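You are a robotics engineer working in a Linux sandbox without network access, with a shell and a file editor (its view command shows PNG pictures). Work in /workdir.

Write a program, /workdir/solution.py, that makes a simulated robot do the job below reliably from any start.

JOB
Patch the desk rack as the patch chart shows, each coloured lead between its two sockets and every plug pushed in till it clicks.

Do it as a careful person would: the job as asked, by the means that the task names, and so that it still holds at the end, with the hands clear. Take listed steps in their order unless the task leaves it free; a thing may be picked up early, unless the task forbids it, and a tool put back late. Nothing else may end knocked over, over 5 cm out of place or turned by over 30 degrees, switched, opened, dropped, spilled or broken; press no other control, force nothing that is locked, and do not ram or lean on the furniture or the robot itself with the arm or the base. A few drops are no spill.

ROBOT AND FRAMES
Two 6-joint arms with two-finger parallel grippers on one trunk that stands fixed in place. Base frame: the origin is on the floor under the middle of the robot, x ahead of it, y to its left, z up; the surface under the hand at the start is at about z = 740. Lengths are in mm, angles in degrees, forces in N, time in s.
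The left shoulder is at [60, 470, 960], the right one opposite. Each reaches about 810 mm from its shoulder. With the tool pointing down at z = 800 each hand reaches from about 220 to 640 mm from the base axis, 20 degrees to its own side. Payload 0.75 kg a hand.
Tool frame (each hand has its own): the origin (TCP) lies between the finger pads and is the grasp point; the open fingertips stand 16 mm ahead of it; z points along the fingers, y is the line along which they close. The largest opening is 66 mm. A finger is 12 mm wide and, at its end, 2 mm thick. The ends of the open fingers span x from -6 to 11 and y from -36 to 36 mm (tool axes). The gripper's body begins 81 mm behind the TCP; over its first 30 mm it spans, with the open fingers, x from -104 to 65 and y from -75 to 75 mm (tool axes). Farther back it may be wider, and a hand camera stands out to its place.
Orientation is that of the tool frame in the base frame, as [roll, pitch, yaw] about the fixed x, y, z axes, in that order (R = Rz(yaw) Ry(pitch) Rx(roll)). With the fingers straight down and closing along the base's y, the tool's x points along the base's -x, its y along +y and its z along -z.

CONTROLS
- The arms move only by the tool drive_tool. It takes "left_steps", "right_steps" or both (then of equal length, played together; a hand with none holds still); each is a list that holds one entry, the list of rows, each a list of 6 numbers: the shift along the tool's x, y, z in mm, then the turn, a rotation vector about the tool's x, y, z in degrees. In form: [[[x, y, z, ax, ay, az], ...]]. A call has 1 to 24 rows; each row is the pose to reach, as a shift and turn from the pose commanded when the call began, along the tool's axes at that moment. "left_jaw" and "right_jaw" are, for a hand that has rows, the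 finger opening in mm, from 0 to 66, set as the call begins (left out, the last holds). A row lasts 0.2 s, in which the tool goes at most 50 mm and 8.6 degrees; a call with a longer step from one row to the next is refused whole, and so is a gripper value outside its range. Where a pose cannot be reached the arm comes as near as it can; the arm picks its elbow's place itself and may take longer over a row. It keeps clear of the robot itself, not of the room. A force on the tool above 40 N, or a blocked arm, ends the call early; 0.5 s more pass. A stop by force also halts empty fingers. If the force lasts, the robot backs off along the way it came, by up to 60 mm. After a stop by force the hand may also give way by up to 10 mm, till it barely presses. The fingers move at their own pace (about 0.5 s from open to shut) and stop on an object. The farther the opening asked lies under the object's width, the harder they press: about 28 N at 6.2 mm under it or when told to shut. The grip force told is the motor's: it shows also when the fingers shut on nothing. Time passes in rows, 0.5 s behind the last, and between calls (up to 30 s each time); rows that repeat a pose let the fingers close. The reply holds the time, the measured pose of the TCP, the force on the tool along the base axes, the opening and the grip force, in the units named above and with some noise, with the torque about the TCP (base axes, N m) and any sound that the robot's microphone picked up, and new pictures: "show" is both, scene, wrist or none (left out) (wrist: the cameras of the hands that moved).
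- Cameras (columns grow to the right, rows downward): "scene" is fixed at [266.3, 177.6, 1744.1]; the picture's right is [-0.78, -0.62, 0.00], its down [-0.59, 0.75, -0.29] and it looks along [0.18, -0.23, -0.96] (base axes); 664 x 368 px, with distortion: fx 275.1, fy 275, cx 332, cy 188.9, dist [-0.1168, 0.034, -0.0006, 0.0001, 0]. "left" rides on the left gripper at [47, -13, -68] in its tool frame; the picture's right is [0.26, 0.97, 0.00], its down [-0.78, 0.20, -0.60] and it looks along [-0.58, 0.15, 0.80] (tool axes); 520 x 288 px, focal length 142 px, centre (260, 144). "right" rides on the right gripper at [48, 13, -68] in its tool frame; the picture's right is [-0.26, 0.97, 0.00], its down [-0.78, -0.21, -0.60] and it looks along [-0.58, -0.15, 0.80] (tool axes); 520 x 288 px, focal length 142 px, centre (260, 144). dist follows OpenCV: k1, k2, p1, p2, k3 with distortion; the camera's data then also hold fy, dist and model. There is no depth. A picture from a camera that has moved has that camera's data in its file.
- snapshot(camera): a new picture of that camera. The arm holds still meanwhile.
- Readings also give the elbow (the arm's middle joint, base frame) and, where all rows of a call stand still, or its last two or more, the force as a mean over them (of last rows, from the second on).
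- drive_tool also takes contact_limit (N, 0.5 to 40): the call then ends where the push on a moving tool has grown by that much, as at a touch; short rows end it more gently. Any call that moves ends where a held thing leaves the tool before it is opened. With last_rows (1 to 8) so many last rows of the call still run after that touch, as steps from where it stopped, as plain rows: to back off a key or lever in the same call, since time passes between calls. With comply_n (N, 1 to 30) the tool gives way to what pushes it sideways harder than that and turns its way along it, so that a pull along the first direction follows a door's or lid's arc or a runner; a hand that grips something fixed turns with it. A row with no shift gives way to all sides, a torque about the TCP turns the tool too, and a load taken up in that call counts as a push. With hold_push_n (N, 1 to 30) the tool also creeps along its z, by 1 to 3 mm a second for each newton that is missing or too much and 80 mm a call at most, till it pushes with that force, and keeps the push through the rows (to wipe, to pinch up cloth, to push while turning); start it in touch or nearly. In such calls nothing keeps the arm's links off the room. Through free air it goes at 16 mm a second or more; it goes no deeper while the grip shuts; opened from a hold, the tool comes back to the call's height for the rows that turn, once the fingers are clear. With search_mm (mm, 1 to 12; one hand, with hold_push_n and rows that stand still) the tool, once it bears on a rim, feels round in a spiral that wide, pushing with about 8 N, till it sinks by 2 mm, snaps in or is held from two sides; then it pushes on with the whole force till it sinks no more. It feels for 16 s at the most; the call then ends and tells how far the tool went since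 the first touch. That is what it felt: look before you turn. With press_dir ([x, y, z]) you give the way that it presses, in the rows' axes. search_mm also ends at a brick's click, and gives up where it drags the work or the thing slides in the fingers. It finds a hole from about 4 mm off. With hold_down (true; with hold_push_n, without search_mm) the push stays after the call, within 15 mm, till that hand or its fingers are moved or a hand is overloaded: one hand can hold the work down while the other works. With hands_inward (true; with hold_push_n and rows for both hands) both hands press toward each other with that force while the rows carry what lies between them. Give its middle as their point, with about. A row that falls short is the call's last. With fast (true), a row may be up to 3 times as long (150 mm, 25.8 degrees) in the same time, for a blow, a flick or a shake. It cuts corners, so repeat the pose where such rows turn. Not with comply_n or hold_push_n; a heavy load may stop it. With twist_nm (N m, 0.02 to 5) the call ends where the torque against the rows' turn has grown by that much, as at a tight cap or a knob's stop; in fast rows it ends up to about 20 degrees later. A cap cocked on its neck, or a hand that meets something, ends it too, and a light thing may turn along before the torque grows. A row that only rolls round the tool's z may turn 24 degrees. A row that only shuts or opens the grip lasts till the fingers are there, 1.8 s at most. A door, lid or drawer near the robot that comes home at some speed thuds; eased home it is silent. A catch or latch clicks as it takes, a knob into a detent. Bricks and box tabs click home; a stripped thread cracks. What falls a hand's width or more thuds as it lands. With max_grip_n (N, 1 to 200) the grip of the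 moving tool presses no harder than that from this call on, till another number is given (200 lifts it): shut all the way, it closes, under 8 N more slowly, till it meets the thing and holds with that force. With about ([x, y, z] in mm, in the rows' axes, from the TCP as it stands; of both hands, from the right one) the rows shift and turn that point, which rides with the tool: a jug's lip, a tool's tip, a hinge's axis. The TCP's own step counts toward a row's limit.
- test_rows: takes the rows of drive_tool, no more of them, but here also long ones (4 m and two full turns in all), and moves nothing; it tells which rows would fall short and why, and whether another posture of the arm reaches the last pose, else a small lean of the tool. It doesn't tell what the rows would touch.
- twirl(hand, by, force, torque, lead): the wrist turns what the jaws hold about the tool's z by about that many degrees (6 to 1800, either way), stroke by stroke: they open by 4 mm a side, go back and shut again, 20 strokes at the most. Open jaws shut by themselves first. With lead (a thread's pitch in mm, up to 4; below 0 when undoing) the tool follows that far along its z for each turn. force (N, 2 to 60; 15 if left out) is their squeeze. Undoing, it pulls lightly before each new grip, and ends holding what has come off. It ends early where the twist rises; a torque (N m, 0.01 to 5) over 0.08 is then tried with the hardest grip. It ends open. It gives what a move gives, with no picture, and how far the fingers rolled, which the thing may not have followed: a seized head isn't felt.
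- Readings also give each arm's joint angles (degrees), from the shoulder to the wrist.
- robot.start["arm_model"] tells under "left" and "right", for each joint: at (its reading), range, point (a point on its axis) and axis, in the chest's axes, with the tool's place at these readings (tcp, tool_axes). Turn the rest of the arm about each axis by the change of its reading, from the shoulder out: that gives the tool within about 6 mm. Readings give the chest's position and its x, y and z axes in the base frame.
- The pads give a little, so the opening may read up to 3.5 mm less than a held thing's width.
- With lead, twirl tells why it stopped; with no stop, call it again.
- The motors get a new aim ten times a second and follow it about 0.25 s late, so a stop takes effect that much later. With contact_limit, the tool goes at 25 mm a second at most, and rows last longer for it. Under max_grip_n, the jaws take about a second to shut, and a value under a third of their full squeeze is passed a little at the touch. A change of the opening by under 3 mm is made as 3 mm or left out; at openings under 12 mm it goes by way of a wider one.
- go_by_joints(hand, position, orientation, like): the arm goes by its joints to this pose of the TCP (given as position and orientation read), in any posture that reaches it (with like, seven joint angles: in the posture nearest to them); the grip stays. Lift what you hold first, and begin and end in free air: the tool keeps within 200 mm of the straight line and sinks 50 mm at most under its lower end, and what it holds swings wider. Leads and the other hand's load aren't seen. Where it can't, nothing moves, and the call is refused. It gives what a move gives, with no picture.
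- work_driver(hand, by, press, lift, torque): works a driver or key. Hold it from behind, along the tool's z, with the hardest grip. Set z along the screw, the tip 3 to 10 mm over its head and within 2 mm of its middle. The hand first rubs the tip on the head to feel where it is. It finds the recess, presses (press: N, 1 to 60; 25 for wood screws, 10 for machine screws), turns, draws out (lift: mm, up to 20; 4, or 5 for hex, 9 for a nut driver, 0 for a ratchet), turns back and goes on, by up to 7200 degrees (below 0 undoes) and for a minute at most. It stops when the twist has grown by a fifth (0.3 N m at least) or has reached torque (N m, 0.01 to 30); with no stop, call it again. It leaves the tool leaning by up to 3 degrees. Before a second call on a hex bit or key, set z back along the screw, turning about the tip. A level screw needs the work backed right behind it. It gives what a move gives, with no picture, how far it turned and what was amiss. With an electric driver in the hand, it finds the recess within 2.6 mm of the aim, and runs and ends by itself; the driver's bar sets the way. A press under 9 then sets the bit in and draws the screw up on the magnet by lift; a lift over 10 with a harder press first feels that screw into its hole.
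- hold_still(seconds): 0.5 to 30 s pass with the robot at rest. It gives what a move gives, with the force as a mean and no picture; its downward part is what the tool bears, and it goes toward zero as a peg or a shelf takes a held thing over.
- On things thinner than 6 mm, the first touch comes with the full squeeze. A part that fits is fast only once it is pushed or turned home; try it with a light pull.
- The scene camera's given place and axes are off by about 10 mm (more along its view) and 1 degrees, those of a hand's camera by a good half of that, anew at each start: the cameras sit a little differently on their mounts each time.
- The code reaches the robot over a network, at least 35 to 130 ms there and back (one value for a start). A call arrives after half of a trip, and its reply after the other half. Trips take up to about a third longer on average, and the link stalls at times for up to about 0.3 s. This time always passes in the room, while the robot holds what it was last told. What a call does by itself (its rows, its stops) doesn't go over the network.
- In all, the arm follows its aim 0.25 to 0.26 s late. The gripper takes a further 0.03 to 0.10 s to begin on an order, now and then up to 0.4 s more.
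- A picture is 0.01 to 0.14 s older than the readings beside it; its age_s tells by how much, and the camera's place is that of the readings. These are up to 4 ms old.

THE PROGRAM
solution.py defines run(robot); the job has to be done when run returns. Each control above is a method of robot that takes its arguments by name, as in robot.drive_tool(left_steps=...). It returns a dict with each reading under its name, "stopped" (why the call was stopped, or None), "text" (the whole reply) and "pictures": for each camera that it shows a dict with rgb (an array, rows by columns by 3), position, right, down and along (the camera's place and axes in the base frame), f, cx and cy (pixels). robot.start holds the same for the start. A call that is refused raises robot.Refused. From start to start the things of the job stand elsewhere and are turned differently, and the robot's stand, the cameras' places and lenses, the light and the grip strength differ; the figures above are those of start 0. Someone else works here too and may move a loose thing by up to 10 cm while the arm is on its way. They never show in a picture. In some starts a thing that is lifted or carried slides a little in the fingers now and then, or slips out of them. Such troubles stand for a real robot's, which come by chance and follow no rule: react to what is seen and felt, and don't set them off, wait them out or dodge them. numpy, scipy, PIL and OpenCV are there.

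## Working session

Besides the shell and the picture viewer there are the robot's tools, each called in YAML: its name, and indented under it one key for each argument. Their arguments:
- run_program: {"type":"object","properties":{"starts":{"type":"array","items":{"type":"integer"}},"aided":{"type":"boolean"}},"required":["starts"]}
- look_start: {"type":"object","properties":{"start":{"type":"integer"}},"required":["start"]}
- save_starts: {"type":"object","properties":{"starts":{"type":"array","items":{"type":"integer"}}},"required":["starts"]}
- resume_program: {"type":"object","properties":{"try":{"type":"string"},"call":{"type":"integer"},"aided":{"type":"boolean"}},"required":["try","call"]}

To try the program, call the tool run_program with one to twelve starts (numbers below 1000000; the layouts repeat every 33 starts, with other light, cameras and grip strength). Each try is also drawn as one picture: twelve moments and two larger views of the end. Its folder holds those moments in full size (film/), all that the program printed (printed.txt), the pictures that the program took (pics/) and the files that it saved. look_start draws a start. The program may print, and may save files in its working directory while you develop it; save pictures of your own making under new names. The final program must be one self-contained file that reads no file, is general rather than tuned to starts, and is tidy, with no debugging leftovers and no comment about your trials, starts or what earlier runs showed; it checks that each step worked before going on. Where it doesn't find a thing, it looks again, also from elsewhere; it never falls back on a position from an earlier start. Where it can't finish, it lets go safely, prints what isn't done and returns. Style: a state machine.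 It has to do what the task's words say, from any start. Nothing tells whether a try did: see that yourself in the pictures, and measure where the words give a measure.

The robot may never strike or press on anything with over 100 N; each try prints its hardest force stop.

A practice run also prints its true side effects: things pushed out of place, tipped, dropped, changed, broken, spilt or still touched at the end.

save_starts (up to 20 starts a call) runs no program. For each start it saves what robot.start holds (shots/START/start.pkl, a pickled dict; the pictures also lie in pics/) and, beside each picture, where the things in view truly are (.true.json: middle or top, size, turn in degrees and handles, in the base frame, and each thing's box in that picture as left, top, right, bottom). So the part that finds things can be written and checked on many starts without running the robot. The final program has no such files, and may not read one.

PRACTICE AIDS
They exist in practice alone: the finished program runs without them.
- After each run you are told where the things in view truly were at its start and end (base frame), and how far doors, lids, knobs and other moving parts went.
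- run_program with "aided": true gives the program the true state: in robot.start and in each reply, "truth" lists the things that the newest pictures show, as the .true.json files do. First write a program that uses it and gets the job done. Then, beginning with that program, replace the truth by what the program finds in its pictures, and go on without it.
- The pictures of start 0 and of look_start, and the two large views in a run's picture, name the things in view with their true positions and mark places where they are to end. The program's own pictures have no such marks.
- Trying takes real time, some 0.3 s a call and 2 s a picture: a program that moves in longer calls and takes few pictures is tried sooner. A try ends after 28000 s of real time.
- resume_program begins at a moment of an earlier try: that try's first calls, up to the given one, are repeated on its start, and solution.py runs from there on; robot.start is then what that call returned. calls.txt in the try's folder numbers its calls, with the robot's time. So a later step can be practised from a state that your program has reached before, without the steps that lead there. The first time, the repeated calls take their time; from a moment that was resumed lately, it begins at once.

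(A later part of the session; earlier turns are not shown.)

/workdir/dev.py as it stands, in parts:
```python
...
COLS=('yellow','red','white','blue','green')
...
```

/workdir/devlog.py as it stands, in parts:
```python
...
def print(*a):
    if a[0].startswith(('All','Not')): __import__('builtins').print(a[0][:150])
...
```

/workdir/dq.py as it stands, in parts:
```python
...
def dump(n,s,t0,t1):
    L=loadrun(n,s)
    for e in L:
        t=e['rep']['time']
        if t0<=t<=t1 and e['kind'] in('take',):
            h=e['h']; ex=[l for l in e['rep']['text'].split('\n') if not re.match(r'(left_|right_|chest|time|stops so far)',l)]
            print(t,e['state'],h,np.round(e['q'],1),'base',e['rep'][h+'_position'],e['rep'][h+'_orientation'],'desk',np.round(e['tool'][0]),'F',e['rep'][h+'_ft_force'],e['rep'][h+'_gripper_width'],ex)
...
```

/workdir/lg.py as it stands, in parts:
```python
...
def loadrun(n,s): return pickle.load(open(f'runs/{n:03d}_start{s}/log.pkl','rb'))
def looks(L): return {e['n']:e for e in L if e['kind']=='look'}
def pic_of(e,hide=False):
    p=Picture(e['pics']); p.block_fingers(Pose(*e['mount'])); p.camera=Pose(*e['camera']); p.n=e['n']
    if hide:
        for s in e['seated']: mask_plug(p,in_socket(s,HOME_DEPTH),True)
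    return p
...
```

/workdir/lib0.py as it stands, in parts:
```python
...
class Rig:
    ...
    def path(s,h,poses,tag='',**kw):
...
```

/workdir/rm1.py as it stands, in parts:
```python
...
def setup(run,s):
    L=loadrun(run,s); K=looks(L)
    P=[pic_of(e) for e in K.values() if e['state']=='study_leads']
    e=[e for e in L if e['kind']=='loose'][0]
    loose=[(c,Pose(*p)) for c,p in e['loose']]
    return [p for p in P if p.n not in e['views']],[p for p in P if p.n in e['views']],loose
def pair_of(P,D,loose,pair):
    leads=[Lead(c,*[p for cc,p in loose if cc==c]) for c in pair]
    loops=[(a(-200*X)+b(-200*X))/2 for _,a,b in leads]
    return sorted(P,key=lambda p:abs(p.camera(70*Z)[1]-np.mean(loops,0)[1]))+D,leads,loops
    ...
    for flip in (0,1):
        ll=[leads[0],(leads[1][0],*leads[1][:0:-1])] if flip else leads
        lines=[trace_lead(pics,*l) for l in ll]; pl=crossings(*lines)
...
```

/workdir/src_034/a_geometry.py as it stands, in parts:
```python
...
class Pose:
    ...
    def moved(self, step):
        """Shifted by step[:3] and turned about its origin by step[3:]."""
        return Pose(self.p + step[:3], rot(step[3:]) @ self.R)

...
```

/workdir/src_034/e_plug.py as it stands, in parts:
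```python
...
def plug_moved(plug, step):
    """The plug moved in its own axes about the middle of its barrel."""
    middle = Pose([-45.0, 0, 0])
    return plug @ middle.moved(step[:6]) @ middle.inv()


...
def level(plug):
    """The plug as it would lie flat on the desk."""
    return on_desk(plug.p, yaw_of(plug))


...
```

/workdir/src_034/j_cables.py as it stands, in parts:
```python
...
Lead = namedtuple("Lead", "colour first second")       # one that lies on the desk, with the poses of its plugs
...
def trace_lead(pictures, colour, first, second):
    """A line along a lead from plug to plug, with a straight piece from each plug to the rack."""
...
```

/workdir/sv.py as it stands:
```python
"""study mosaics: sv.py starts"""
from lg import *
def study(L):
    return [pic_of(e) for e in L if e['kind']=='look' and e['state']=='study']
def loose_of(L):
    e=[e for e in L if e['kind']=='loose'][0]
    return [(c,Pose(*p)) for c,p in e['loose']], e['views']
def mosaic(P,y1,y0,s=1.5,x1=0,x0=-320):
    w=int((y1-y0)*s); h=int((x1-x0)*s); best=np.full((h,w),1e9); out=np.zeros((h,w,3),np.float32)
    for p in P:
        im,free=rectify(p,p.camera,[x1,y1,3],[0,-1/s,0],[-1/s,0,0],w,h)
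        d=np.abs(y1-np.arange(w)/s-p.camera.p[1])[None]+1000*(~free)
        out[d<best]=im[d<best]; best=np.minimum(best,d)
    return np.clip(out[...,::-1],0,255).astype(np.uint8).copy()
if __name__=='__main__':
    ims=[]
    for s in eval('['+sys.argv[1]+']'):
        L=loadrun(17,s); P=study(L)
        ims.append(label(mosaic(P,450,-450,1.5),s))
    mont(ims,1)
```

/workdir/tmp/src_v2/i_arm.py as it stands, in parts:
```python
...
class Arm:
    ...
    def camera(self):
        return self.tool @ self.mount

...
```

run_program:
  starts: [3414,5031,5064,5097,5130,5163,5013,5046,5079,5010,5043,5076]
  aided: true

```text
start 3414: the program ran to its end; ended at 106 s after 30 calls; force stops 0; side effects: none; picture: runs/036_start3414/film.png
truly, at the start (base frame, mm): red patch lead middle [263.0, -37.0, 745.0]; red patch plug middle [378.0, 12.0, 747.0], turned -79.0 degrees; red patch plug middle [390.0, -37.0, 747.0], turned -79.0 degrees; yellow patch lead middle [310.0, 138.0, 744.0]; yellow patch plug middle [415.0, 209.0, 747.0], turned -68.0 degrees; yellow patch plug middle [435.0, 161.0, 747.0], turned -68.0 degrees; blue patch lead middle [296.0, -298.0, 744.0]; blue patch plug middle [420.0, -273.0, 747.0], turned -90.0 degrees; blue patch plug middle [420.0, -325.0, 747.0], turned -90.0 degrees; white patch lead middle [265.0, -108.0, 745.0]; white patch plug middle [391.0, -114.0, 747.0], turned -104.0 degrees; white patch plug middle [378.0, -165.0, 747.0], turned -105.0 degrees; green patch lead middle [304.0, -404.0, 744.0]; green patch plug middle [431.0, -399.0, 747.0], turned -100.0 degrees; green patch plug middle [422.0, -451.0, 747.0], turned -100.0 degrees
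truly, at the end (base frame, mm): red patch lead middle [263.0, -37.0, 745.0]; red patch plug middle [378.0, 12.0, 747.0], turned -79.0 degrees; red patch plug middle [390.0, -37.0, 747.0], turned -79.0 degrees; yellow patch lead middle [310.0, 138.0, 744.0]; yellow patch plug middle [415.0, 209.0, 747.0], turned -68.0 degrees; yellow patch plug middle [435.0, 161.0, 747.0], turned -68.0 degrees; blue patch lead middle [296.0, -298.0, 744.0]; blue patch plug middle [420.0, -273.0, 747.0], turned -90.0 degrees; blue patch plug middle [420.0, -325.0, 747.0], turned -90.0 degrees; white patch lead middle [265.0, -108.0, 745.0]; white patch plug middle [391.0, -114.0, 747.0], turned -104.0 degrees; white patch plug middle [378.0, -165.0, 747.0], turned -105.0 degrees; green patch lead middle [304.0, -404.0, 744.0]; green patch plug middle [431.0, -399.0, 747.0], turned -100.0 degrees; green patch plug middle [422.0, -451.0, 747.0], turned -100.0 degrees
Not done or not confirmed: red plug in socket 2, red plug in socket 3, yellow plug in socket 4, yellow plug in socket 5, blue plug in socket 6, white

start 5031: the program ran to its end; ended at 107 s after 30 calls; force stops 0; side effects: none; picture: runs/036_start5031/film.png
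truly, at the start (base frame, mm): red patch lead middle [263.0, -37.0, 745.0]; red patch plug middle [378.0, 12.0, 747.0], turned -79.0 degrees; red patch plug middle [390.0, -37.0, 747.0], turned -79.0 degrees; yellow patch lead middle [310.0, 138.0, 744.0]; yellow patch plug middle [415.0, 209.0, 747.0], turned -68.0 degrees; yellow patch plug middle [435.0, 161.0, 747.0], turned -68.0 degrees; blue patch lead middle [296.0, -298.0, 744.0]; blue patch plug middle [420.0, -273.0, 747.0], turned -90.0 degrees; blue patch plug middle [420.0, -325.0, 747.0], turned -90.0 degrees; white patch lead middle [265.0, -108.0, 745.0]; white patch plug middle [391.0, -114.0, 747.0], turned -104.0 degrees; white patch plug middle [378.0, -165.0, 747.0], turned -105.0 degrees; green patch lead middle [304.0, -404.0, 744.0]; green patch plug middle [431.0, -399.0, 747.0], turned -100.0 degrees; green patch plug middle [422.0, -451.0, 747.0], turned -100.0 degrees
truly, at the end (base frame, mm): red patch lead middle [263.0, -37.0, 745.0]; red patch plug middle [378.0, 12.0, 747.0], turned -79.0 degrees; red patch plug middle [390.0, -37.0, 747.0], turned -79.0 degrees; yellow patch lead middle [310.0, 138.0, 744.0]; yellow patch plug middle [415.0, 209.0, 747.0], turned -68.0 degrees; yellow patch plug middle [435.0, 161.0, 747.0], turned -68.0 degrees; blue patch lead middle [296.0, -298.0, 744.0]; blue patch plug middle [420.0, -273.0, 747.0], turned -90.0 degrees; blue patch plug middle [420.0, -325.0, 747.0], turned -90.0 degrees; white patch lead middle [265.0, -108.0, 745.0]; white patch plug middle [391.0, -114.0, 747.0], turned -104.0 degrees; white patch plug middle [378.0, -165.0, 747.0], turned -105.0 degrees; green patch lead middle [304.0, -404.0, 744.0]; green patch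 plug middle [431.0, -399.0, 747.0], turned -100.0 degrees; green patch plug middle [422.0, -451.0, 747.0], turned -100.0 degrees
Not done or not confirmed: red plug in socket 2, red plug in socket 3, yellow plug in socket 4, yellow plug in socket 5, blue plug in socket 6, white

start 5064: the program ran to its end; ended at 106 s after 30 calls; force stops 0; side effects: none; picture: runs/036_start5064/film.png
truly, at the start (base frame, mm): red patch lead middle [263.0, -37.0, 745.0]; red patch plug middle [378.0, 12.0, 747.0], turned -79.0 degrees; red patch plug middle [390.0, -37.0, 747.0], turned -79.0 degrees; yellow patch lead middle [310.0, 138.0, 744.0]; yellow patch plug middle [415.0, 209.0, 747.0], turned -68.0 degrees; yellow patch plug middle [435.0, 161.0, 747.0], turned -68.0 degrees; blue patch lead middle [296.0, -298.0, 744.0]; blue patch plug middle [420.0, -273.0, 747.0], turned -90.0 degrees; blue patch plug middle [420.0, -325.0, 747.0], turned -90.0 degrees; white patch lead middle [265.0, -108.0, 745.0]; white patch plug middle [391.0, -114.0, 747.0], turned -104.0 degrees; white patch plug middle [378.0, -165.0, 747.0], turned -105.0 degrees; green patch lead middle [304.0, -404.0, 744.0]; green patch plug middle [431.0, -399.0, 747.0], turned -100.0 degrees; green patch plug middle [422.0, -451.0, 747.0], turned -100.0 degrees
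truly, at the end (base frame, mm): red patch lead middle [263.0, -37.0, 745.0]; red patch plug middle [378.0, 12.0, 747.0], turned -79.0 degrees; red patch plug middle [390.0, -37.0, 747.0], turned -79.0 degrees; yellow patch lead middle [310.0, 138.0, 744.0]; yellow patch plug middle [415.0, 209.0, 747.0], turned -68.0 degrees; yellow patch plug middle [435.0, 161.0, 747.0], turned -68.0 degrees; blue patch lead middle [296.0, -298.0, 744.0]; blue patch plug middle [420.0, -273.0, 747.0], turned -90.0 degrees; blue patch plug middle [420.0, -325.0, 747.0], turned -90.0 degrees; white patch lead middle [265.0, -108.0, 745.0]; white patch plug middle [391.0, -114.0, 747.0], turned -104.0 degrees; white patch plug middle [378.0, -165.0, 747.0], turned -105.0 degrees; green patch lead middle [304.0, -404.0, 744.0]; green patch plug middle [431.0, -399.0, 747.0], turned -100.0 degrees; green patch plug middle [422.0, -451.0, 747.0], turned -100.0 degrees
Not done or not confirmed: red plug in socket 2, red plug in socket 3, yellow plug in socket 4, yellow plug in socket 5, blue plug in socket 6, white

start 5097: the program ran to its end; ended at 108 s after 30 calls; force stops 0; side effects: none; picture: runs/036_start5097/film.png
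truly, at the start (base frame, mm): red patch lead middle [263.0, -37.0, 745.0]; red patch plug middle [378.0, 12.0, 747.0], turned -79.0 degrees; red patch plug middle [390.0, -37.0, 747.0], turned -79.0 degrees; yellow patch lead middle [310.0, 138.0, 744.0]; yellow patch plug middle [415.0, 209.0, 747.0], turned -68.0 degrees; yellow patch plug middle [435.0, 161.0, 747.0], turned -68.0 degrees; blue patch lead middle [296.0, -298.0, 744.0]; blue patch plug middle [420.0, -273.0, 747.0], turned -90.0 degrees; blue patch plug middle [420.0, -325.0, 747.0], turned -90.0 degrees; white patch lead middle [265.0, -108.0, 745.0]; white patch plug middle [391.0, -114.0, 747.0], turned -104.0 degrees; white patch plug middle [378.0, -165.0, 747.0], turned -105.0 degrees; green patch lead middle [304.0, -404.0, 744.0]; green patch plug middle [431.0, -399.0, 747.0], turned -100.0 degrees; green patch plug middle [422.0, -451.0, 747.0], turned -100.0 degrees
truly, at the end (base frame, mm): red patch lead middle [263.0, -37.0, 745.0]; red patch plug middle [378.0, 12.0, 747.0], turned -79.0 degrees; red patch plug middle [390.0, -37.0, 747.0], turned -79.0 degrees; yellow patch lead middle [310.0, 138.0, 744.0]; yellow patch plug middle [415.0, 209.0, 747.0], turned -68.0 degrees; yellow patch plug middle [435.0, 161.0, 747.0], turned -68.0 degrees; blue patch lead middle [296.0, -298.0, 744.0]; blue patch plug middle [420.0, -273.0, 747.0], turned -90.0 degrees; blue patch plug middle [420.0, -325.0, 747.0], turned -90.0 degrees; white patch lead middle [265.0, -108.0, 745.0]; white patch plug middle [391.0, -114.0, 747.0], turned -104.0 degrees; white patch plug middle [378.0, -165.0, 747.0], turned -105.0 degrees; green patch lead middle [304.0, -404.0, 744.0]; green patch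 plug middle [431.0, -399.0, 747.0], turned -100.0 degrees; green patch plug middle [422.0, -451.0, 747.0], turned -100.0 degrees
Not done or not confirmed: red plug in socket 2, red plug in socket 3, yellow plug in socket 4, yellow plug in socket 5, blue plug in socket 6, white

start 5130: the program ran to its end; ended at 107 s after 30 calls; force stops 0; side effects: none; picture: runs/036_start5130/film.png
truly, at the start (base frame, mm): red patch lead middle [263.0, -37.0, 745.0]; red patch plug middle [378.0, 12.0, 747.0], turned -79.0 degrees; red patch plug middle [390.0, -37.0, 747.0], turned -79.0 degrees; yellow patch lead middle [310.0, 138.0, 744.0]; yellow patch plug middle [415.0, 209.0, 747.0], turned -68.0 degrees; yellow patch plug middle [435.0, 161.0, 747.0], turned -68.0 degrees; blue patch lead middle [296.0, -298.0, 744.0]; blue patch plug middle [420.0, -273.0, 747.0], turned -90.0 degrees; blue patch plug middle [420.0, -325.0, 747.0], turned -90.0 degrees; white patch lead middle [265.0, -108.0, 745.0]; white patch plug middle [391.0, -114.0, 747.0], turned -104.0 degrees; white patch plug middle [378.0, -165.0, 747.0], turned -105.0 degrees; green patch lead middle [304.0, -404.0, 744.0]; green patch plug middle [431.0, -399.0, 747.0], turned -100.0 degrees; green patch plug middle [422.0, -451.0, 747.0], turned -100.0 degrees
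truly, at the end (base frame, mm): red patch lead middle [263.0, -37.0, 745.0]; red patch plug middle [378.0, 12.0, 747.0], turned -79.0 degrees; red patch plug middle [390.0, -37.0, 747.0], turned -79.0 degrees; yellow patch lead middle [310.0, 138.0, 744.0]; yellow patch plug middle [415.0, 209.0, 747.0], turned -68.0 degrees; yellow patch plug middle [435.0, 161.0, 747.0], turned -68.0 degrees; blue patch lead middle [296.0, -298.0, 744.0]; blue patch plug middle [420.0, -273.0, 747.0], turned -90.0 degrees; blue patch plug middle [420.0, -325.0, 747.0], turned -90.0 degrees; white patch lead middle [265.0, -108.0, 745.0]; white patch plug middle [391.0, -114.0, 747.0], turned -104.0 degrees; white patch plug middle [378.0, -165.0, 747.0], turned -105.0 degrees; green patch lead middle [304.0, -404.0, 744.0]; green patch plug middle [431.0, -399.0, 747.0], turned -100.0 degrees; green patch plug middle [422.0, -451.0, 747.0], turned -100.0 degrees
Not done or not confirmed: red plug in socket 2, red plug in socket 3, yellow plug in socket 4, yellow plug in socket 5, blue plug in socket 6, white

start 5163: the program ran to its end; ended at 105 s after 30 calls; force stops 0; side effects: none; picture: runs/036_start5163/film.png
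truly, at the start (base frame, mm): red patch lead middle [263.0, -37.0, 745.0]; red patch plug middle [378.0, 12.0, 747.0], turned -79.0 degrees; red patch plug middle [390.0, -37.0, 747.0], turned -79.0 degrees; yellow patch lead middle [310.0, 138.0, 744.0]; yellow patch plug middle [415.0, 209.0, 747.0], turned -68.0 degrees; yellow patch plug middle [435.0, 161.0, 747.0], turned -68.0 degrees; blue patch lead middle [296.0, -298.0, 744.0]; blue patch plug middle [420.0, -273.0, 747.0], turned -90.0 degrees; blue patch plug middle [420.0, -325.0, 747.0], turned -90.0 degrees; white patch lead middle [265.0, -108.0, 745.0]; white patch plug middle [391.0, -114.0, 747.0], turned -104.0 degrees; white patch plug middle [378.0, -165.0, 747.0], turned -105.0 degrees; green patch lead middle [304.0, -404.0, 744.0]; green patch plug middle [431.0, -399.0, 747.0], turned -100.0 degrees; green patch plug middle [422.0, -451.0, 747.0], turned -100.0 degrees
truly, at the end (base frame, mm): red patch lead middle [263.0, -37.0, 745.0]; red patch plug middle [378.0, 12.0, 747.0], turned -79.0 degrees; red patch plug middle [390.0, -37.0, 747.0], turned -79.0 degrees; yellow patch lead middle [310.0, 138.0, 744.0]; yellow patch plug middle [415.0, 209.0, 747.0], turned -68.0 degrees; yellow patch plug middle [435.0, 161.0, 747.0], turned -68.0 degrees; blue patch lead middle [296.0, -298.0, 744.0]; blue patch plug middle [420.0, -273.0, 747.0], turned -90.0 degrees; blue patch plug middle [420.0, -325.0, 747.0], turned -90.0 degrees; white patch lead middle [265.0, -108.0, 745.0]; white patch plug middle [391.0, -114.0, 747.0], turned -104.0 degrees; white patch plug middle [378.0, -165.0, 747.0], turned -105.0 degrees; green patch lead middle [304.0, -404.0, 744.0]; green patch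 plug middle [431.0, -399.0, 747.0], turned -100.0 degrees; green patch plug middle [422.0, -451.0, 747.0], turned -100.0 degrees
Not done or not confirmed: red plug in socket 2, red plug in socket 3, yellow plug in socket 4, yellow plug in socket 5, blue plug in socket 6, white

start 5013: the program ran to its end; ended at 103 s after 30 calls; force stops 0; side effects: none; picture: runs/036_start5013/film.png
truly, at the start (base frame, mm): red patch lead middle [293.0, 41.0, 745.0]; red patch plug middle [383.0, 131.0, 747.0], turned -57.0 degrees; red patch plug middle [409.0, 87.0, 747.0], turned -56.0 degrees; yellow patch lead middle [252.0, 230.0, 744.0]; yellow patch plug middle [376.0, 252.0, 747.0], turned -92.0 degrees; yellow patch plug middle [374.0, 200.0, 747.0], turned -92.0 degrees; blue patch lead middle [281.0, -147.0, 744.0]; blue patch plug middle [398.0, -99.0, 747.0], turned -80.0 degrees; blue patch plug middle [407.0, -150.0, 747.0], turned -79.0 degrees; white patch lead middle [319.0, -1.0, 745.0]; white patch plug middle [441.0, 32.0, 747.0], turned -86.0 degrees; white patch plug middle [444.0, -19.0, 747.0], turned -86.0 degrees; green patch lead middle [305.0, -331.0, 744.0]; green patch plug middle [413.0, -266.0, 747.0], turned -71.0 degrees; green patch plug middle [430.0, -315.0, 747.0], turned -71.0 degrees
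truly, at the end (base frame, mm): red patch lead middle [293.0, 41.0, 745.0]; red patch plug middle [383.0, 131.0, 747.0], turned -57.0 degrees; red patch plug middle [409.0, 87.0, 747.0], turned -56.0 degrees; yellow patch lead middle [252.0, 230.0, 744.0]; yellow patch plug middle [376.0, 252.0, 747.0], turned -92.0 degrees; yellow patch plug middle [374.0, 200.0, 747.0], turned -92.0 degrees; blue patch lead middle [281.0, -147.0, 744.0]; blue patch plug middle [398.0, -99.0, 747.0], turned -80.0 degrees; blue patch plug middle [407.0, -150.0, 747.0], turned -79.0 degrees; white patch lead middle [319.0, -1.0, 745.0]; white patch plug middle [441.0, 32.0, 747.0], turned -86.0 degrees; white patch plug middle [444.0, -19.0, 747.0], turned -86.0 degrees; green patch lead middle [305.0, -331.0, 744.0]; green patch plug middle [413.0, -266.0, 747.0], turned -71.0 degrees; green patch plug middle [430.0, -315.0, 747.0], turned -71.0 degrees
Not done or not confirmed: red plug in socket 2, red plug in socket 3, yellow plug in socket 4, yellow plug in socket 5, blue plug in socket 6, white

start 5046: the program ran to its end; ended at 104 s after 30 calls; force stops 0; side effects: none; picture: runs/036_start5046/film.png
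truly, at the start (base frame, mm): red patch lead middle [293.0, 41.0, 745.0]; red patch plug middle [383.0, 131.0, 747.0], turned -57.0 degrees; red patch plug middle [409.0, 87.0, 747.0], turned -56.0 degrees; yellow patch lead middle [252.0, 230.0, 744.0]; yellow patch plug middle [376.0, 252.0, 747.0], turned -92.0 degrees; yellow patch plug middle [374.0, 200.0, 747.0], turned -92.0 degrees; blue patch lead middle [281.0, -147.0, 744.0]; blue patch plug middle [398.0, -99.0, 747.0], turned -80.0 degrees; blue patch plug middle [407.0, -150.0, 747.0], turned -79.0 degrees; white patch lead middle [319.0, -1.0, 745.0]; white patch plug middle [441.0, 32.0, 747.0], turned -86.0 degrees; white patch plug middle [444.0, -19.0, 747.0], turned -86.0 degrees; green patch lead middle [305.0, -331.0, 744.0]; green patch plug middle [413.0, -266.0, 747.0], turned -71.0 degrees; green patch plug middle [430.0, -315.0, 747.0], turned -71.0 degrees
truly, at the end (base frame, mm): red patch lead middle [293.0, 41.0, 745.0]; red patch plug middle [383.0, 131.0, 747.0], turned -57.0 degrees; red patch plug middle [409.0, 87.0, 747.0], turned -56.0 degrees; yellow patch lead middle [252.0, 230.0, 744.0]; yellow patch plug middle [376.0, 252.0, 747.0], turned -92.0 degrees; yellow patch plug middle [374.0, 200.0, 747.0], turned -92.0 degrees; blue patch lead middle [281.0, -147.0, 744.0]; blue patch plug middle [398.0, -99.0, 747.0], turned -80.0 degrees; blue patch plug middle [407.0, -150.0, 747.0], turned -79.0 degrees; white patch lead middle [319.0, -1.0, 745.0]; white patch plug middle [441.0, 32.0, 747.0], turned -86.0 degrees; white patch plug middle [444.0, -19.0, 747.0], turned -86.0 degrees; green patch lead middle [305.0, -331.0, 744.0]; green patch plug middle [413.0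, -266.0, 747.0], turned -71.0 degrees; green patch plug middle [430.0, -315.0, 747.0], turned -71.0 degrees
Not done or not confirmed: red plug in socket 2, red plug in socket 3, yellow plug in socket 4, yellow plug in socket 5, blue plug in socket 6, white

start 5079: the program ran to its end; ended at 104 s after 30 calls; force stops 0; side effects: none; picture: runs/036_start5079/film.png
truly, at the start (base frame, mm): red patch lead middle [293.0, 41.0, 745.0]; red patch plug middle [383.0, 131.0, 747.0], turned -57.0 degrees; red patch plug middle [409.0, 87.0, 747.0], turned -56.0 degrees; yellow patch lead middle [252.0, 230.0, 744.0]; yellow patch plug middle [376.0, 252.0, 747.0], turned -92.0 degrees; yellow patch plug middle [374.0, 200.0, 747.0], turned -92.0 degrees; blue patch lead middle [281.0, -147.0, 744.0]; blue patch plug middle [398.0, -99.0, 747.0], turned -80.0 degrees; blue patch plug middle [407.0, -150.0, 747.0], turned -79.0 degrees; white patch lead middle [319.0, -1.0, 745.0]; white patch plug middle [441.0, 32.0, 747.0], turned -86.0 degrees; white patch plug middle [444.0, -19.0, 747.0], turned -86.0 degrees; green patch lead middle [305.0, -331.0, 744.0]; green patch plug middle [413.0, -266.0, 747.0], turned -71.0 degrees; green patch plug middle [430.0, -315.0, 747.0], turned -71.0 degrees
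truly, at the end (base frame, mm): red patch lead middle [293.0, 41.0, 745.0]; red patch plug middle [383.0, 131.0, 747.0], turned -57.0 degrees; red patch plug middle [409.0, 87.0, 747.0], turned -56.0 degrees; yellow patch lead middle [252.0, 230.0, 744.0]; yellow patch plug middle [376.0, 252.0, 747.0], turned -92.0 degrees; yellow patch plug middle [374.0, 200.0, 747.0], turned -92.0 degrees; blue patch lead middle [281.0, -147.0, 744.0]; blue patch plug middle [398.0, -99.0, 747.0], turned -80.0 degrees; blue patch plug middle [407.0, -150.0, 747.0], turned -79.0 degrees; white patch lead middle [319.0, -1.0, 745.0]; white patch plug middle [441.0, 32.0, 747.0], turned -86.0 degrees; white patch plug middle [444.0, -19.0, 747.0], turned -86.0 degrees; green patch lead middle [305.0, -331.0, 744.0]; green patch plug middle [413.0, -266.0, 747.0], turned -71.0 degrees; green patch plug middle [430.0, -315.0, 747.0], turned -71.0 degrees
Not done or not confirmed: red plug in socket 2, red plug in socket 3, yellow plug in socket 4, yellow plug in socket 5, blue plug in socket 6, white

start 5010: the program ran to its end; ended at 107 s after 30 calls; force stops 0; side effects: none; picture: runs/036_start5010/film.png
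truly, at the start (base frame, mm): red patch lead middle [330.0, 65.0, 744.0]; red patch plug middle [441.0, 124.0, 747.0], turned -74.0 degrees; red patch plug middle [456.0, 74.0, 747.0], turned -73.0 degrees; yellow patch lead middle [318.0, 259.0, 744.0]; yellow patch plug middle [427.0, 322.0, 747.0], turned -72.0 degrees; yellow patch plug middle [443.0, 273.0, 747.0], turned -72.0 degrees; blue patch lead middle [299.0, -111.0, 745.0]; blue patch plug middle [424.0, -103.0, 747.0], turned -98.0 degrees; blue patch plug middle [420.0, -152.0, 747.0], turned -98.0 degrees; white patch lead middle [318.0, -26.0, 747.0]; white patch plug middle [433.0, 21.0, 747.0], turned -80.0 degrees; white patch plug middle [446.0, -28.0, 747.0], turned -79.0 degrees; green patch lead middle [357.0, -287.0, 744.0]; green patch plug middle [483.0, -296.0, 747.0], turned -106.0 degrees; green patch plug middle [469.0, -346.0, 747.0], turned -106.0 degrees
truly, at the end (base frame, mm): red patch lead middle [330.0, 65.0, 744.0]; red patch plug middle [441.0, 124.0, 747.0], turned -74.0 degrees; red patch plug middle [456.0, 74.0, 747.0], turned -73.0 degrees; yellow patch lead middle [318.0, 259.0, 744.0]; yellow patch plug middle [427.0, 322.0, 747.0], turned -72.0 degrees; yellow patch plug middle [443.0, 273.0, 747.0], turned -72.0 degrees; blue patch lead middle [299.0, -111.0, 745.0]; blue patch plug middle [424.0, -103.0, 747.0], turned -98.0 degrees; blue patch plug middle [420.0, -152.0, 747.0], turned -98.0 degrees; white patch lead middle [318.0, -26.0, 747.0]; white patch plug middle [433.0, 21.0, 747.0], turned -80.0 degrees; white patch plug middle [446.0, -28.0, 747.0], turned -79.0 degrees; green patch lead middle [357.0, -287.0, 744.0]; green patch plug middle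 [483.0, -296.0, 747.0], turned -106.0 degrees; green patch plug middle [469.0, -346.0, 747.0], turned -106.0 degrees
Not done or not confirmed: red plug in socket 2, red plug in socket 3, yellow plug in socket 4, yellow plug in socket 5, blue plug in socket 6, white

start 5043: the program ran to its end; ended at 105 s after 30 calls; force stops 0; side effects: none; picture: runs/036_start5043/film.png
truly, at the start (base frame, mm): red patch lead middle [330.0, 65.0, 744.0]; red patch plug middle [441.0, 124.0, 747.0], turned -74.0 degrees; red patch plug middle [456.0, 74.0, 747.0], turned -73.0 degrees; yellow patch lead middle [318.0, 259.0, 744.0]; yellow patch plug middle [427.0, 322.0, 747.0], turned -72.0 degrees; yellow patch plug middle [443.0, 273.0, 747.0], turned -72.0 degrees; blue patch lead middle [299.0, -111.0, 745.0]; blue patch plug middle [424.0, -103.0, 747.0], turned -98.0 degrees; blue patch plug middle [420.0, -152.0, 747.0], turned -98.0 degrees; white patch lead middle [318.0, -26.0, 747.0]; white patch plug middle [433.0, 21.0, 747.0], turned -80.0 degrees; white patch plug middle [446.0, -28.0, 747.0], turned -79.0 degrees; green patch lead middle [357.0, -287.0, 744.0]; green patch plug middle [483.0, -296.0, 747.0], turned -106.0 degrees; green patch plug middle [469.0, -346.0, 747.0], turned -106.0 degrees
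truly, at the end (base frame, mm): red patch lead middle [330.0, 65.0, 744.0]; red patch plug middle [441.0, 124.0, 747.0], turned -74.0 degrees; red patch plug middle [456.0, 74.0, 747.0], turned -73.0 degrees; yellow patch lead middle [318.0, 259.0, 744.0]; yellow patch plug middle [427.0, 322.0, 747.0], turned -72.0 degrees; yellow patch plug middle [443.0, 273.0, 747.0], turned -72.0 degrees; blue patch lead middle [299.0, -111.0, 745.0]; blue patch plug middle [424.0, -103.0, 747.0], turned -98.0 degrees; blue patch plug middle [420.0, -152.0, 747.0], turned -98.0 degrees; white patch lead middle [318.0, -26.0, 747.0]; white patch plug middle [433.0, 21.0, 747.0], turned -80.0 degrees; white patch plug middle [446.0, -28.0, 747.0], turned -79.0 degrees; green patch lead middle [357.0, -287.0, 744.0]; green patch plug middle [483.0, -296.0, 747.0], turned -106.0 degrees; green patch plug middle [469.0, -346.0, 747.0], turned -106.0 degrees
Not done or not confirmed: red plug in socket 2, red plug in socket 3, yellow plug in socket 4, yellow plug in socket 5, blue plug in socket 6, white

start 5076: the program ran to its end; ended at 107 s after 30 calls; force stops 0; side effects: none; picture: runs/036_start5076/film.png
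truly, at the start (base frame, mm): red patch lead middle [330.0, 65.0, 744.0]; red patch plug middle [441.0, 124.0, 747.0], turned -74.0 degrees; red patch plug middle [456.0, 74.0, 747.0], turned -73.0 degrees; yellow patch lead middle [318.0, 259.0, 744.0]; yellow patch plug middle [427.0, 322.0, 747.0], turned -72.0 degrees; yellow patch plug middle [443.0, 273.0, 747.0], turned -72.0 degrees; blue patch lead middle [299.0, -111.0, 745.0]; blue patch plug middle [424.0, -103.0, 747.0], turned -98.0 degrees; blue patch plug middle [420.0, -152.0, 747.0], turned -98.0 degrees; white patch lead middle [318.0, -26.0, 747.0]; white patch plug middle [433.0, 21.0, 747.0], turned -80.0 degrees; white patch plug middle [446.0, -28.0, 747.0], turned -79.0 degrees; green patch lead middle [357.0, -287.0, 744.0]; green patch plug middle [483.0, -296.0, 747.0], turned -106.0 degrees; green patch plug middle [469.0, -346.0, 747.0], turned -106.0 degrees
truly, at the end (base frame, mm): red patch lead middle [330.0, 65.0, 744.0]; red patch plug middle [441.0, 124.0, 747.0], turned -74.0 degrees; red patch plug middle [456.0, 74.0, 747.0], turned -73.0 degrees; yellow patch lead middle [318.0, 259.0, 744.0]; yellow patch plug middle [427.0, 322.0, 747.0], turned -72.0 degrees; yellow patch plug middle [443.0, 273.0, 747.0], turned -72.0 degrees; blue patch lead middle [299.0, -111.0, 745.0]; blue patch plug middle [424.0, -103.0, 747.0], turned -98.0 degrees; blue patch plug middle [420.0, -152.0, 747.0], turned -98.0 degrees; white patch lead middle [318.0, -26.0, 747.0]; white patch plug middle [433.0, 21.0, 747.0], turned -80.0 degrees; white patch plug middle [446.0, -28.0, 747.0], turned -79.0 degrees; green patch lead middle [357.0, -287.0, 744.0]; green patch plug middle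 [483.0, -296.0, 747.0], turned -106.0 degrees; green patch plug middle [469.0, -346.0, 747.0], turned -106.0 degrees
Not done or not confirmed: red plug in socket 2, red plug in socket 3, yellow plug in socket 4, yellow plug in socket 5, blue plug in socket 6, white
```

```bash
cd /workdir && cp solution_034.py solution.py; for d in runs/036_*; do echo "$d L$(( ${d##*start} % 33 )) $(grep -E 'marks (red white|blue white)' $d/dev.txt | tr '\n' ' ') $(grep -m1 'plan' $d/dev.txt | cut -c1-70)"; done; python rm1.py 36 3414 red white
```

```text
runs/036_start3414 L15   marks red white [[0, 2], [1, 3]]   marks blue white [[0, 0], [1, 1]]    plan [rw=3] 15.0 w-54~-114 r69~-54 w-54~-140 w1~-90 y314~432 y266~36
runs/036_start5010 L27   marks red white [[0, 0], [1, 1]]   marks blue white [[0, -2], [1, -1]]    plan [bw=3] -9.4 b-138~-198 w-17~-145 y328~432 y278~366 r130>1 r80>2
runs/036_start5013 L30   marks red white [[0, -2], [1, -1]]   marks blue white [[0, 0], [1, 1]]    plan [rw=3] 19.1 r87~4 w-12~-72 w40~-32 r132~54 y211~121 y263>3 r132
runs/036_start5031 L15   marks red white [[0, 2], [1, -1]]   marks blue white [[0, 0], [1, 1]]    plan [rw=3] 14.3 w-53~-113 r72~-54 w-53~-140 w1~-90 y313~416 y265~36
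runs/036_start5043 L27   marks red white [[0, 0], [1, 1]]   marks blue white [[0, 2], [1, 3]]    plan [bw=3] -9.4 b-139~-199 w-19~-146 y328~432 y278~366 r130>1 r81>2
runs/036_start5046 L30   marks red white [[0, -2], [1, -1]]   marks blue white [[0, 0], [1, 1]]    plan [rw=3] 17.4 r87~3 w-12~-72 w39~-33 r132~54 y211~121 y262>3 r132
runs/036_start5064 L15   marks red white [[0, -2], [-3, -1]]   marks blue white [[0, 0], [1, 1]]    plan [rw=3] 15.3 w-50~-110 r72~-54 w-50~-140 w1~-90 y313~432 y265~36
runs/036_start5076 L27   marks red white [[0, 0], [1, 1]]   marks blue white [[0, 2], [1, 3]]    plan [bw=3] -10.0 b-139~-199 w-18~-146 y328~415 y278~365 r131>1 r80>
runs/036_start5079 L30   marks red white [[0, 2], [1, -1]]   marks blue white [[0, 0], [1, 1]]    plan [rw=3] 19.9 r87~4 w-12~-72 w40~-32 r133~54 y212~121 y263>3 r133
runs/036_start5097 L15   marks red white [[0, 2], [1, 3]]   marks blue white [[0, 0], [1, 1]]    plan [rw=3] 18.9 w-53~-113 r69~-57 w-53~-143 w-2~-93 y314~432 y266~3
runs/036_start5130 L15   marks red white [[0, -2], [1, -1]]   marks blue white [[0, 0], [1, 1]]    plan [rw=3] 17.0 w-53~-113 r68~-57 w-53~-143 w-2~-93 y314~416 y265~3
runs/036_start5163 L15   marks red white [[0, 0], [1, 1]]   marks blue white [[0, 0], [1, 1]]    plan [] 23.7 y314~416 y266~366 r119>2 r69>1 y266>3 y314>4 b-163>5 b-
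[[26.98 27.57]
 [39.1  39.67]] [(np.float64(0.0), np.float64(0.63)), (np.float64(1.0), np.float64(0.0))] [[0, 2], [1, 3]]
[22, 21, 18, 20, 17, 19, 16, 15]Traceback (most recent call last):
  File "/workdir/rm1.py", line 21, in <module>
    print(pl,[(round(unbroken(pics,ll[0][0],lines[0],s),2),round(unbroken(pics,ll[1][0],lines[1],t),2)) for s,t in pl],read_marks(pics,ll))
                                                                                                                       ~~~~~~~~~~^^^^^^^^^
  File "/workdir/src/j_cables.py", line 99, in read_marks
    shows = [[unbroken(pictures, leads[k].colour, lines[k], place[k]) for k in (0, 1)] for place in places]
                                 ^^^^^^^^^^^^^^^
AttributeError: 'tuple' object has no attribute 'colour'
```

View /workdir/tmp/m.png

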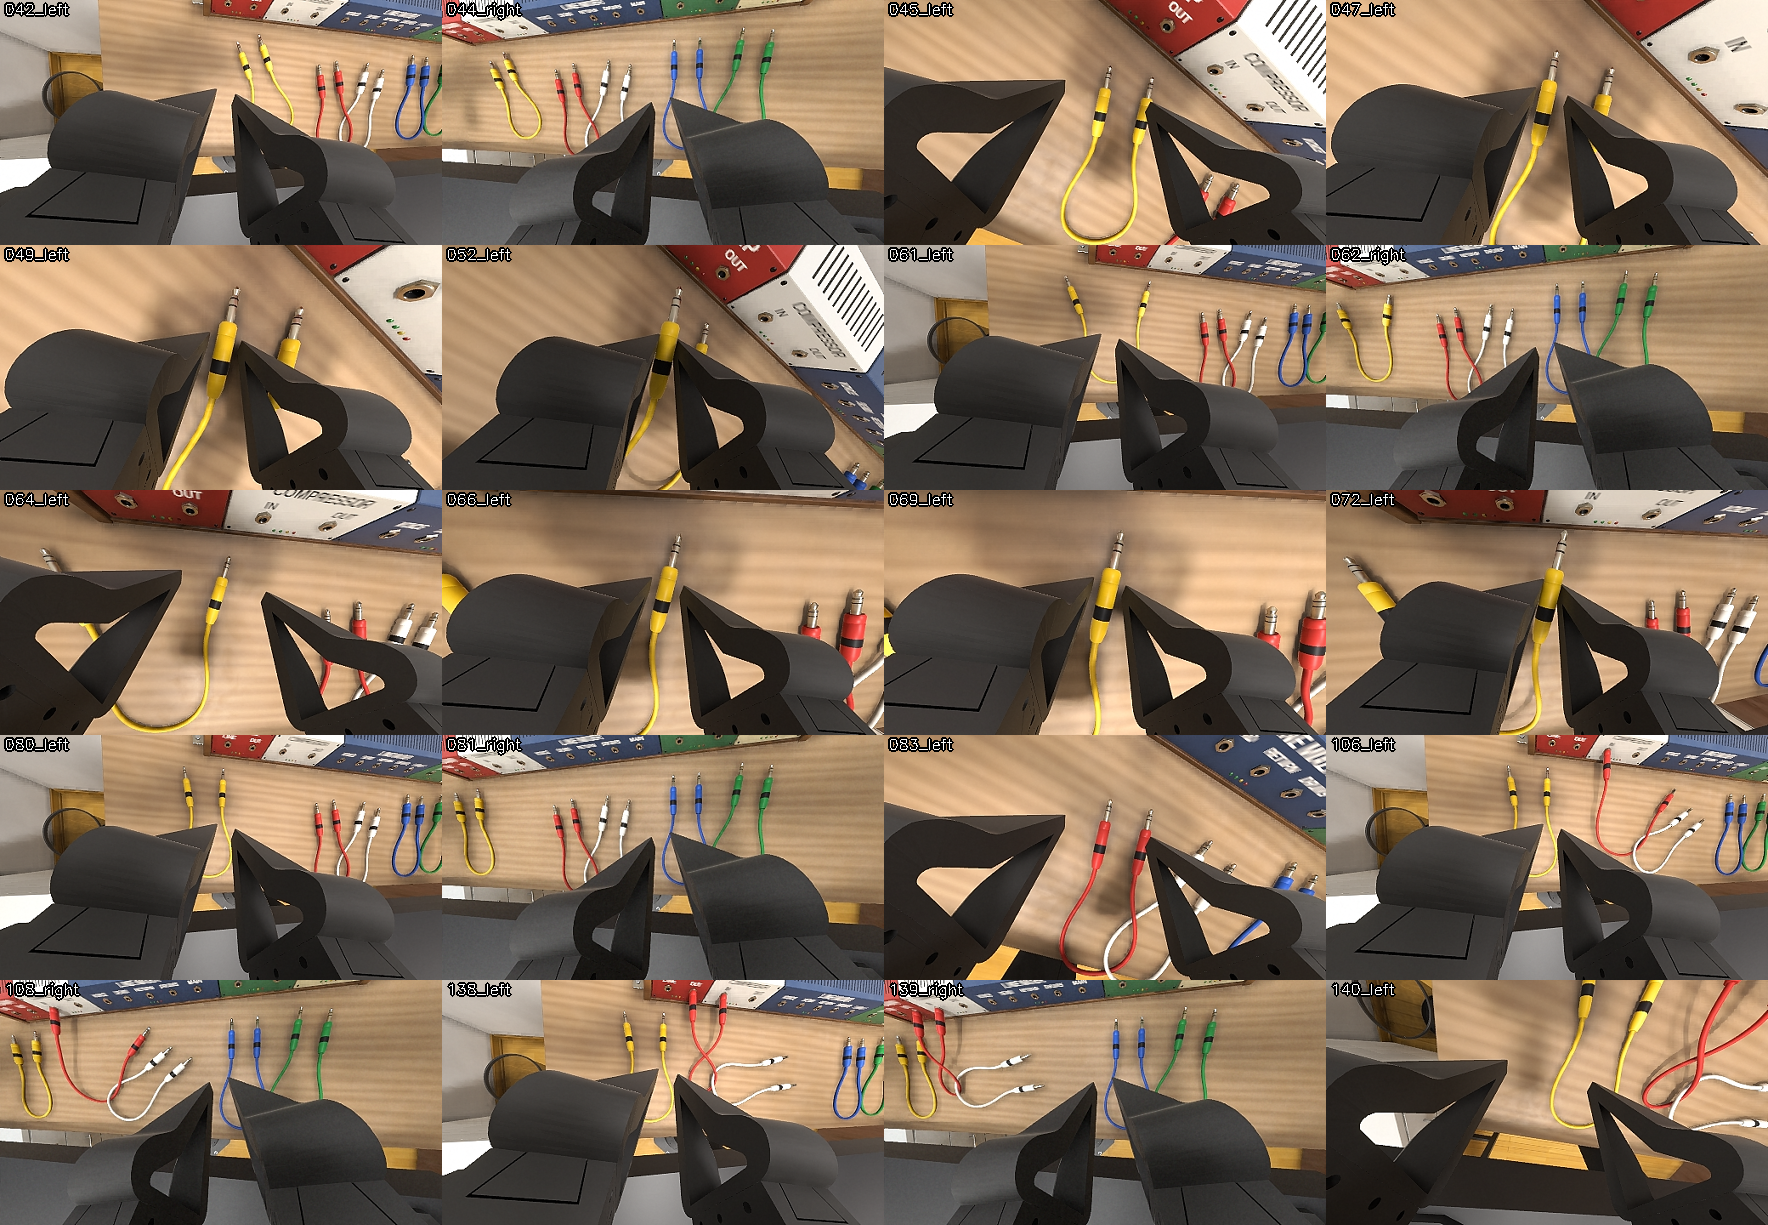

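```bash
cd /workdir && sed -i 's/ll=\[leads\[0\],(leads\[1\]\[0\],\*leads\[1\]\[:0:-1\])\]/ll=[leads[0],Lead(leads[1][0],*leads[1][:0:-1])]/' rm1.py && python rm1.py 36 5163 red white; grep -n "def free" -A8 src/b_picture.py; grep -n "def paints" -A32 src/b_picture.py
```

```text
[[ 9.67 39.68]
 [21.93 27.7 ]] [(np.float64(1.0), np.float64(0.0)), (np.float64(0.0), np.float64(0.27))] [[0, 0], [1, 1]]
[22, 21, 18, 20, 17, 19, 16, 15]
[[ 9.67 10.32]
 [21.93 22.3 ]] [(np.float64(1.0), np.float64(0.0)), (np.float64(0.0), np.float64(0.27))] [[0, 0], [1, 1]]
[22, 21, 18, 20, 17, 19, 16, 15]
87:    def free(self, uv, margin=2.0):
88-        """Whether pixels lie in the picture and aren't hidden by the hand."""
89-        inside = ((uv >= margin) & (uv <= self.size - 1 - margin)).all(-1)
90-        col, row = np.moveaxis(np.clip(np.rint(uv), 0, self.size - 1).astype(int), -1, 0)
91-        return inside & (self.blocked[row, col] == 0)
92-
93-    def block_fingers(self, mount):
94-        """Mark what the fingers hide: what is dark grey below the line through their tips."""
95-        a, b = self.project(mount, np.array([[10.0, -30, 17], [10, 30, 17]]))
60:    def paints(self):
61-        """For each paint, a map of how surely a pixel has it."""
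62-        if self._paints is None:
63-            features = colour_features(cv2.GaussianBlur(self.rgb, (0, 0), 0.6))
64-            features[..., :2] *= 1 + 0.5 * self.glare[..., None]
65-            cost = np.stack([np.min([((features - colour_features(c)) ** 2).sum(-1) for c in shades], 0)
66-                             for shades in PAINTS.values()])
67-            odds = np.exp(cost.min(0) - cost)
68-            self._paints = (odds / odds.sum(0)).astype(np.float32)
69-        return self._paints
70-
71-    def pixel(self, local):
72-        """Pixels of points given in the camera's frame."""
73-        depth = local[..., 2:]
74-        xy = local[..., :2] / np.maximum(depth, 1.0)
75-        if self.dist is not None:
76-            k1, k2, p1, p2, k3 = self.dist
77-            x, y = np.clip(xy[..., 0], -3, 3), np.clip(xy[..., 1], -3, 3)
78-            r = x * x + y * y
79-            grow = 1 + r * (k1 + r * (k2 + r * k3))
80-            xy = np.stack([x * grow + 2 * p1 * x * y + p2 * (r + 2 * x * x),
81-                           y * grow + p1 * (r + 2 * y * y) + 2 * p2 * x * y], -1)
82-        return np.where(depth > 1.0, xy * self.focal + self.centre, -1e4)
83-
84-    def project(self, camera, points):
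85-        return self.pixel((points - camera.p) @ camera.R)
86-
87-    def free(self, uv, margin=2.0):
88-        """Whether pixels lie in the picture and aren't hidden by the hand."""
89-        inside = ((uv >= margin) & (uv <= self.size - 1 - margin)).all(-1)
90-        col, row = np.moveaxis(np.clip(np.rint(uv), 0, self.size - 1).astype(int), -1, 0)
91-        return inside & (self.blocked[row, col] == 0)
92-
```

View /workdir/tmp/m.png

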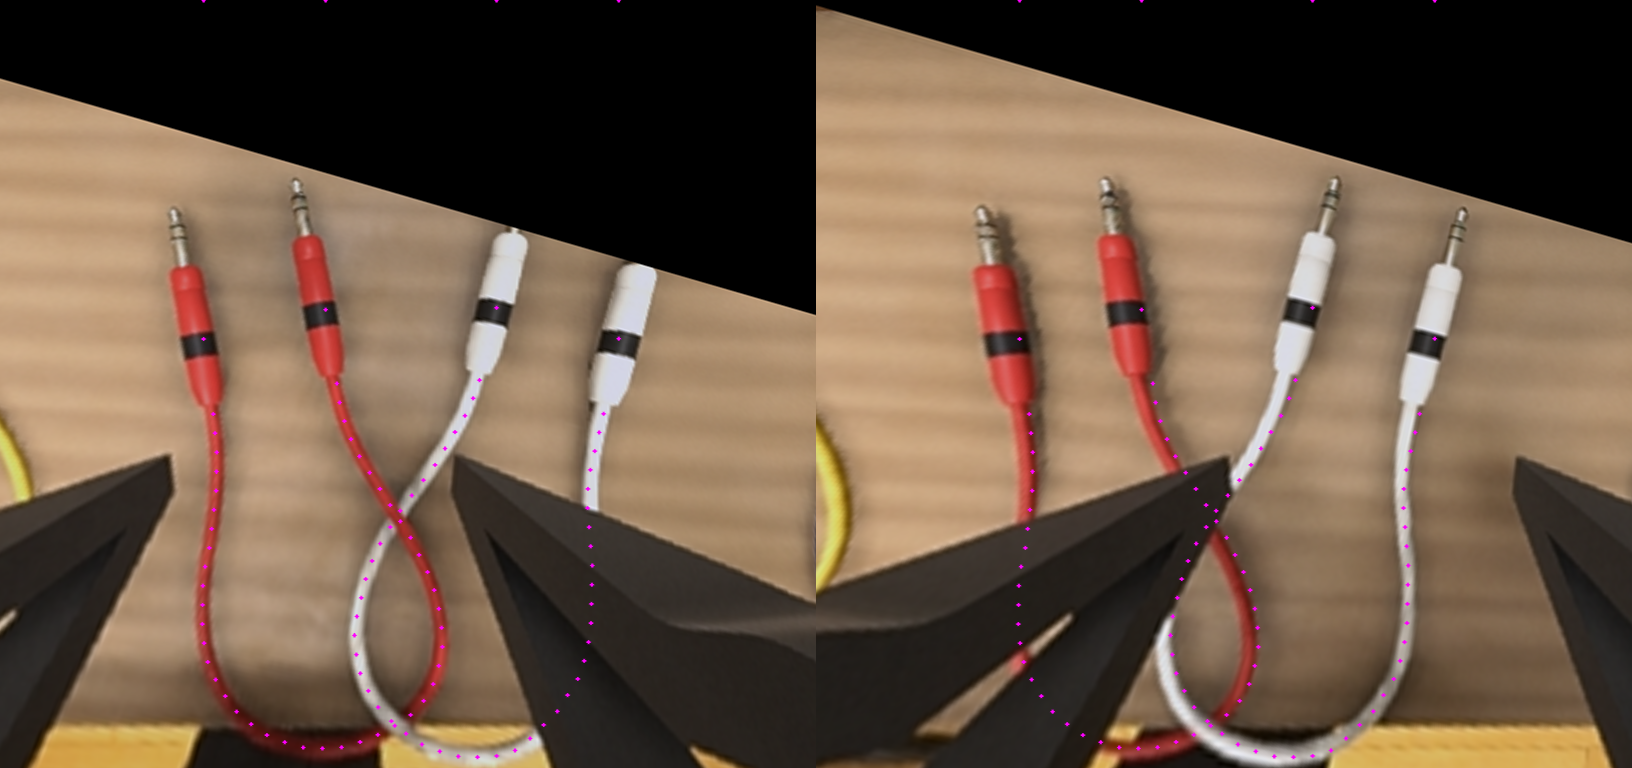

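```bash
cd /workdir && nproc && head -5 rp.py dev.py | cut -c1-160 && cat > cx0.py <<'EOF'
"""cache traced lines (with jitter) for all logged loop studies"""
from rm1 import *
import os
from multiprocessing import Pool
def one(d):
    s=int(d.split('start')[1]); run=int(d[5:8]); rng=np.random.default_rng(s); out=[]
    try: P,D,loose=setup(run,s)
    except Exception as e: return []
    L=loadrun(run,s); V=[e for e in L if e['kind']=='loose'][0]['views']
    P=P[:8]
    if len(P)<8: return []
    K=looks(L); D=[pic_of(K[n]) for n in V]
    cams={p.n:p.camera for p in P+D}
    cols=[c for c in COLS if sum(cc==c for cc,_ in loose)==2]
    for pair in combinations(cols,2):
        for p in P+D: p.camera=cams[p.n]
        pics,leads,loops=pair_of(P,D,loose,pair)
        if np.linalg.norm(loops[0]-loops[1])>250: continue
        for k in range(3):
            for p in P+D: p.camera=cams[p.n].moved(rng.normal(size=6)*[1,1,1,.3,.3,.3]*(k>0))
            ll=[Lead(c,*[level(plug_moved(p,rng.normal(size=6)*[1.5,1.5,0,0,0,2]*(k>0))) for p in ps]) for c,*ps in leads]
            lines=[trace_lead(pics,*l) for l in ll]
            if np.linalg.norm(lines[0][:,None]-lines[1],axis=-1).min()>15 and k==0: break
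            out.append(dict(run=run,s=s,pair=pair,k=k,lines=lines,order=[p.n for p in pics],cams=[(p.camera.p,p.camera.R) for p in pics]))
    return out
if __name__=='__main__':
    ds=[d for d in sorted(glob.glob('runs/01[89]_*')+glob.glob('runs/0[23]*')) if os.path.exists(d+'/log.pkl')]
    with Pool(int(sys.argv[1])) as p: R=sum(p.map(one,ds,1),[])
    pickle.dump(R,open('tmp/cx.pkl','wb')); print(len(ds),len(R),len({(r['run'],r['s']) for r in R}))
EOF
export OMP_NUM_THREADS=1 OPENBLAS_NUM_THREADS=1; time python cx0.py $(nproc); sed -n 1,45p src/b_picture.py
```

```text
2
==> rp.py <==
from dev import *
import dev
def load_pic(f):
    d=json.load(open(f[:-4]+'.json')); d['rgb']=cv2.imread(f)[...,::-1].copy(); return d
class FakeRobot:

==> dev.py <==
import glob,pickle,time,json,sys
for _f in sorted(glob.glob('/workdir/src/*.py')): exec(compile(open(_f).read(),_f,'exec'))
from mont import mont
np.set_printoptions(suppress=True,precision=2,linewidth=170)
def bgr(pic,s=1):
104 411 88

# ---------------------------------------------------------------- pictures

WOOD = np.array([180.0, 148.0, 115.0])
PAINTS = {
    "wood": [(180, 148, 115), (115, 90, 66), (75, 52, 34)],
    "dark": [(28, 27, 27), (62, 62, 64)],
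    "white": [(235, 235, 235), (150, 147, 142)],
    "cream": [(228, 216, 172), (150, 135, 100)],
    "red": [(205, 55, 48), (198, 74, 60), (110, 26, 22)],
    "yellow": [(240, 205, 45), (218, 194, 70), (170, 135, 20)],
    "blue": [(50, 90, 210), (68, 90, 138), (36, 46, 76)],
    "green": [(50, 150, 60), (78, 148, 98), (42, 80, 48)],
}
PAINT = {name: k for k, name in enumerate(PAINTS)}
LEAD_COLOURS = ("red", "yellow", "blue", "white", "green")


def colour_features(rgb):
    """Redness, blueness and brightness, scaled so that a step of one is about the noise."""
    rgb = np.asarray(rgb, np.float32)
    total = rgb.sum(-1) + 45.0
    r, g, b = (rgb[..., k] for k in range(3))
    return np.stack([(r - g) / total * 38.0, (b - g) / total * 30.0, np.log(total) * 3.0], -1)


class Picture:
    """A camera picture. The camera's frame (right, down, along) is pose as the robot gives it, and camera
    as it truly is in the desk frame."""

    def __init__(self, data):
        self.rgb = np.asarray(data["rgb"], np.float32)
        axes = np.stack([data["right"], data["down"], data["along"]], 1)
        self.pose = Pose(data["position"], Rotation.from_matrix(axes).as_matrix())
        self.focal = np.array([data["f"], data.get("fy", data["f"])])
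        self.centre = np.array([data["cx"], data["cy"]]) - 0.5
        self.dist = data.get("dist")
        self.size = np.array(self.rgb.shape[1::-1])
        self.blocked = np.zeros(self.rgb.shape[:2], np.uint8)
        burnt = (self.rgb.min(-1) > 205).astype(np.float32)
        self.glare = np.clip(5 * cv2.blur(burnt, (61, 61)) - 1.25, 0, 1)     # where too much light washes colours out
        self.rgb = self._balanced()
        self.camera = self._paints = None

    def _balanced(self):
real	8m39.116s
user	8m24.409s
sys	0m4.460s
```

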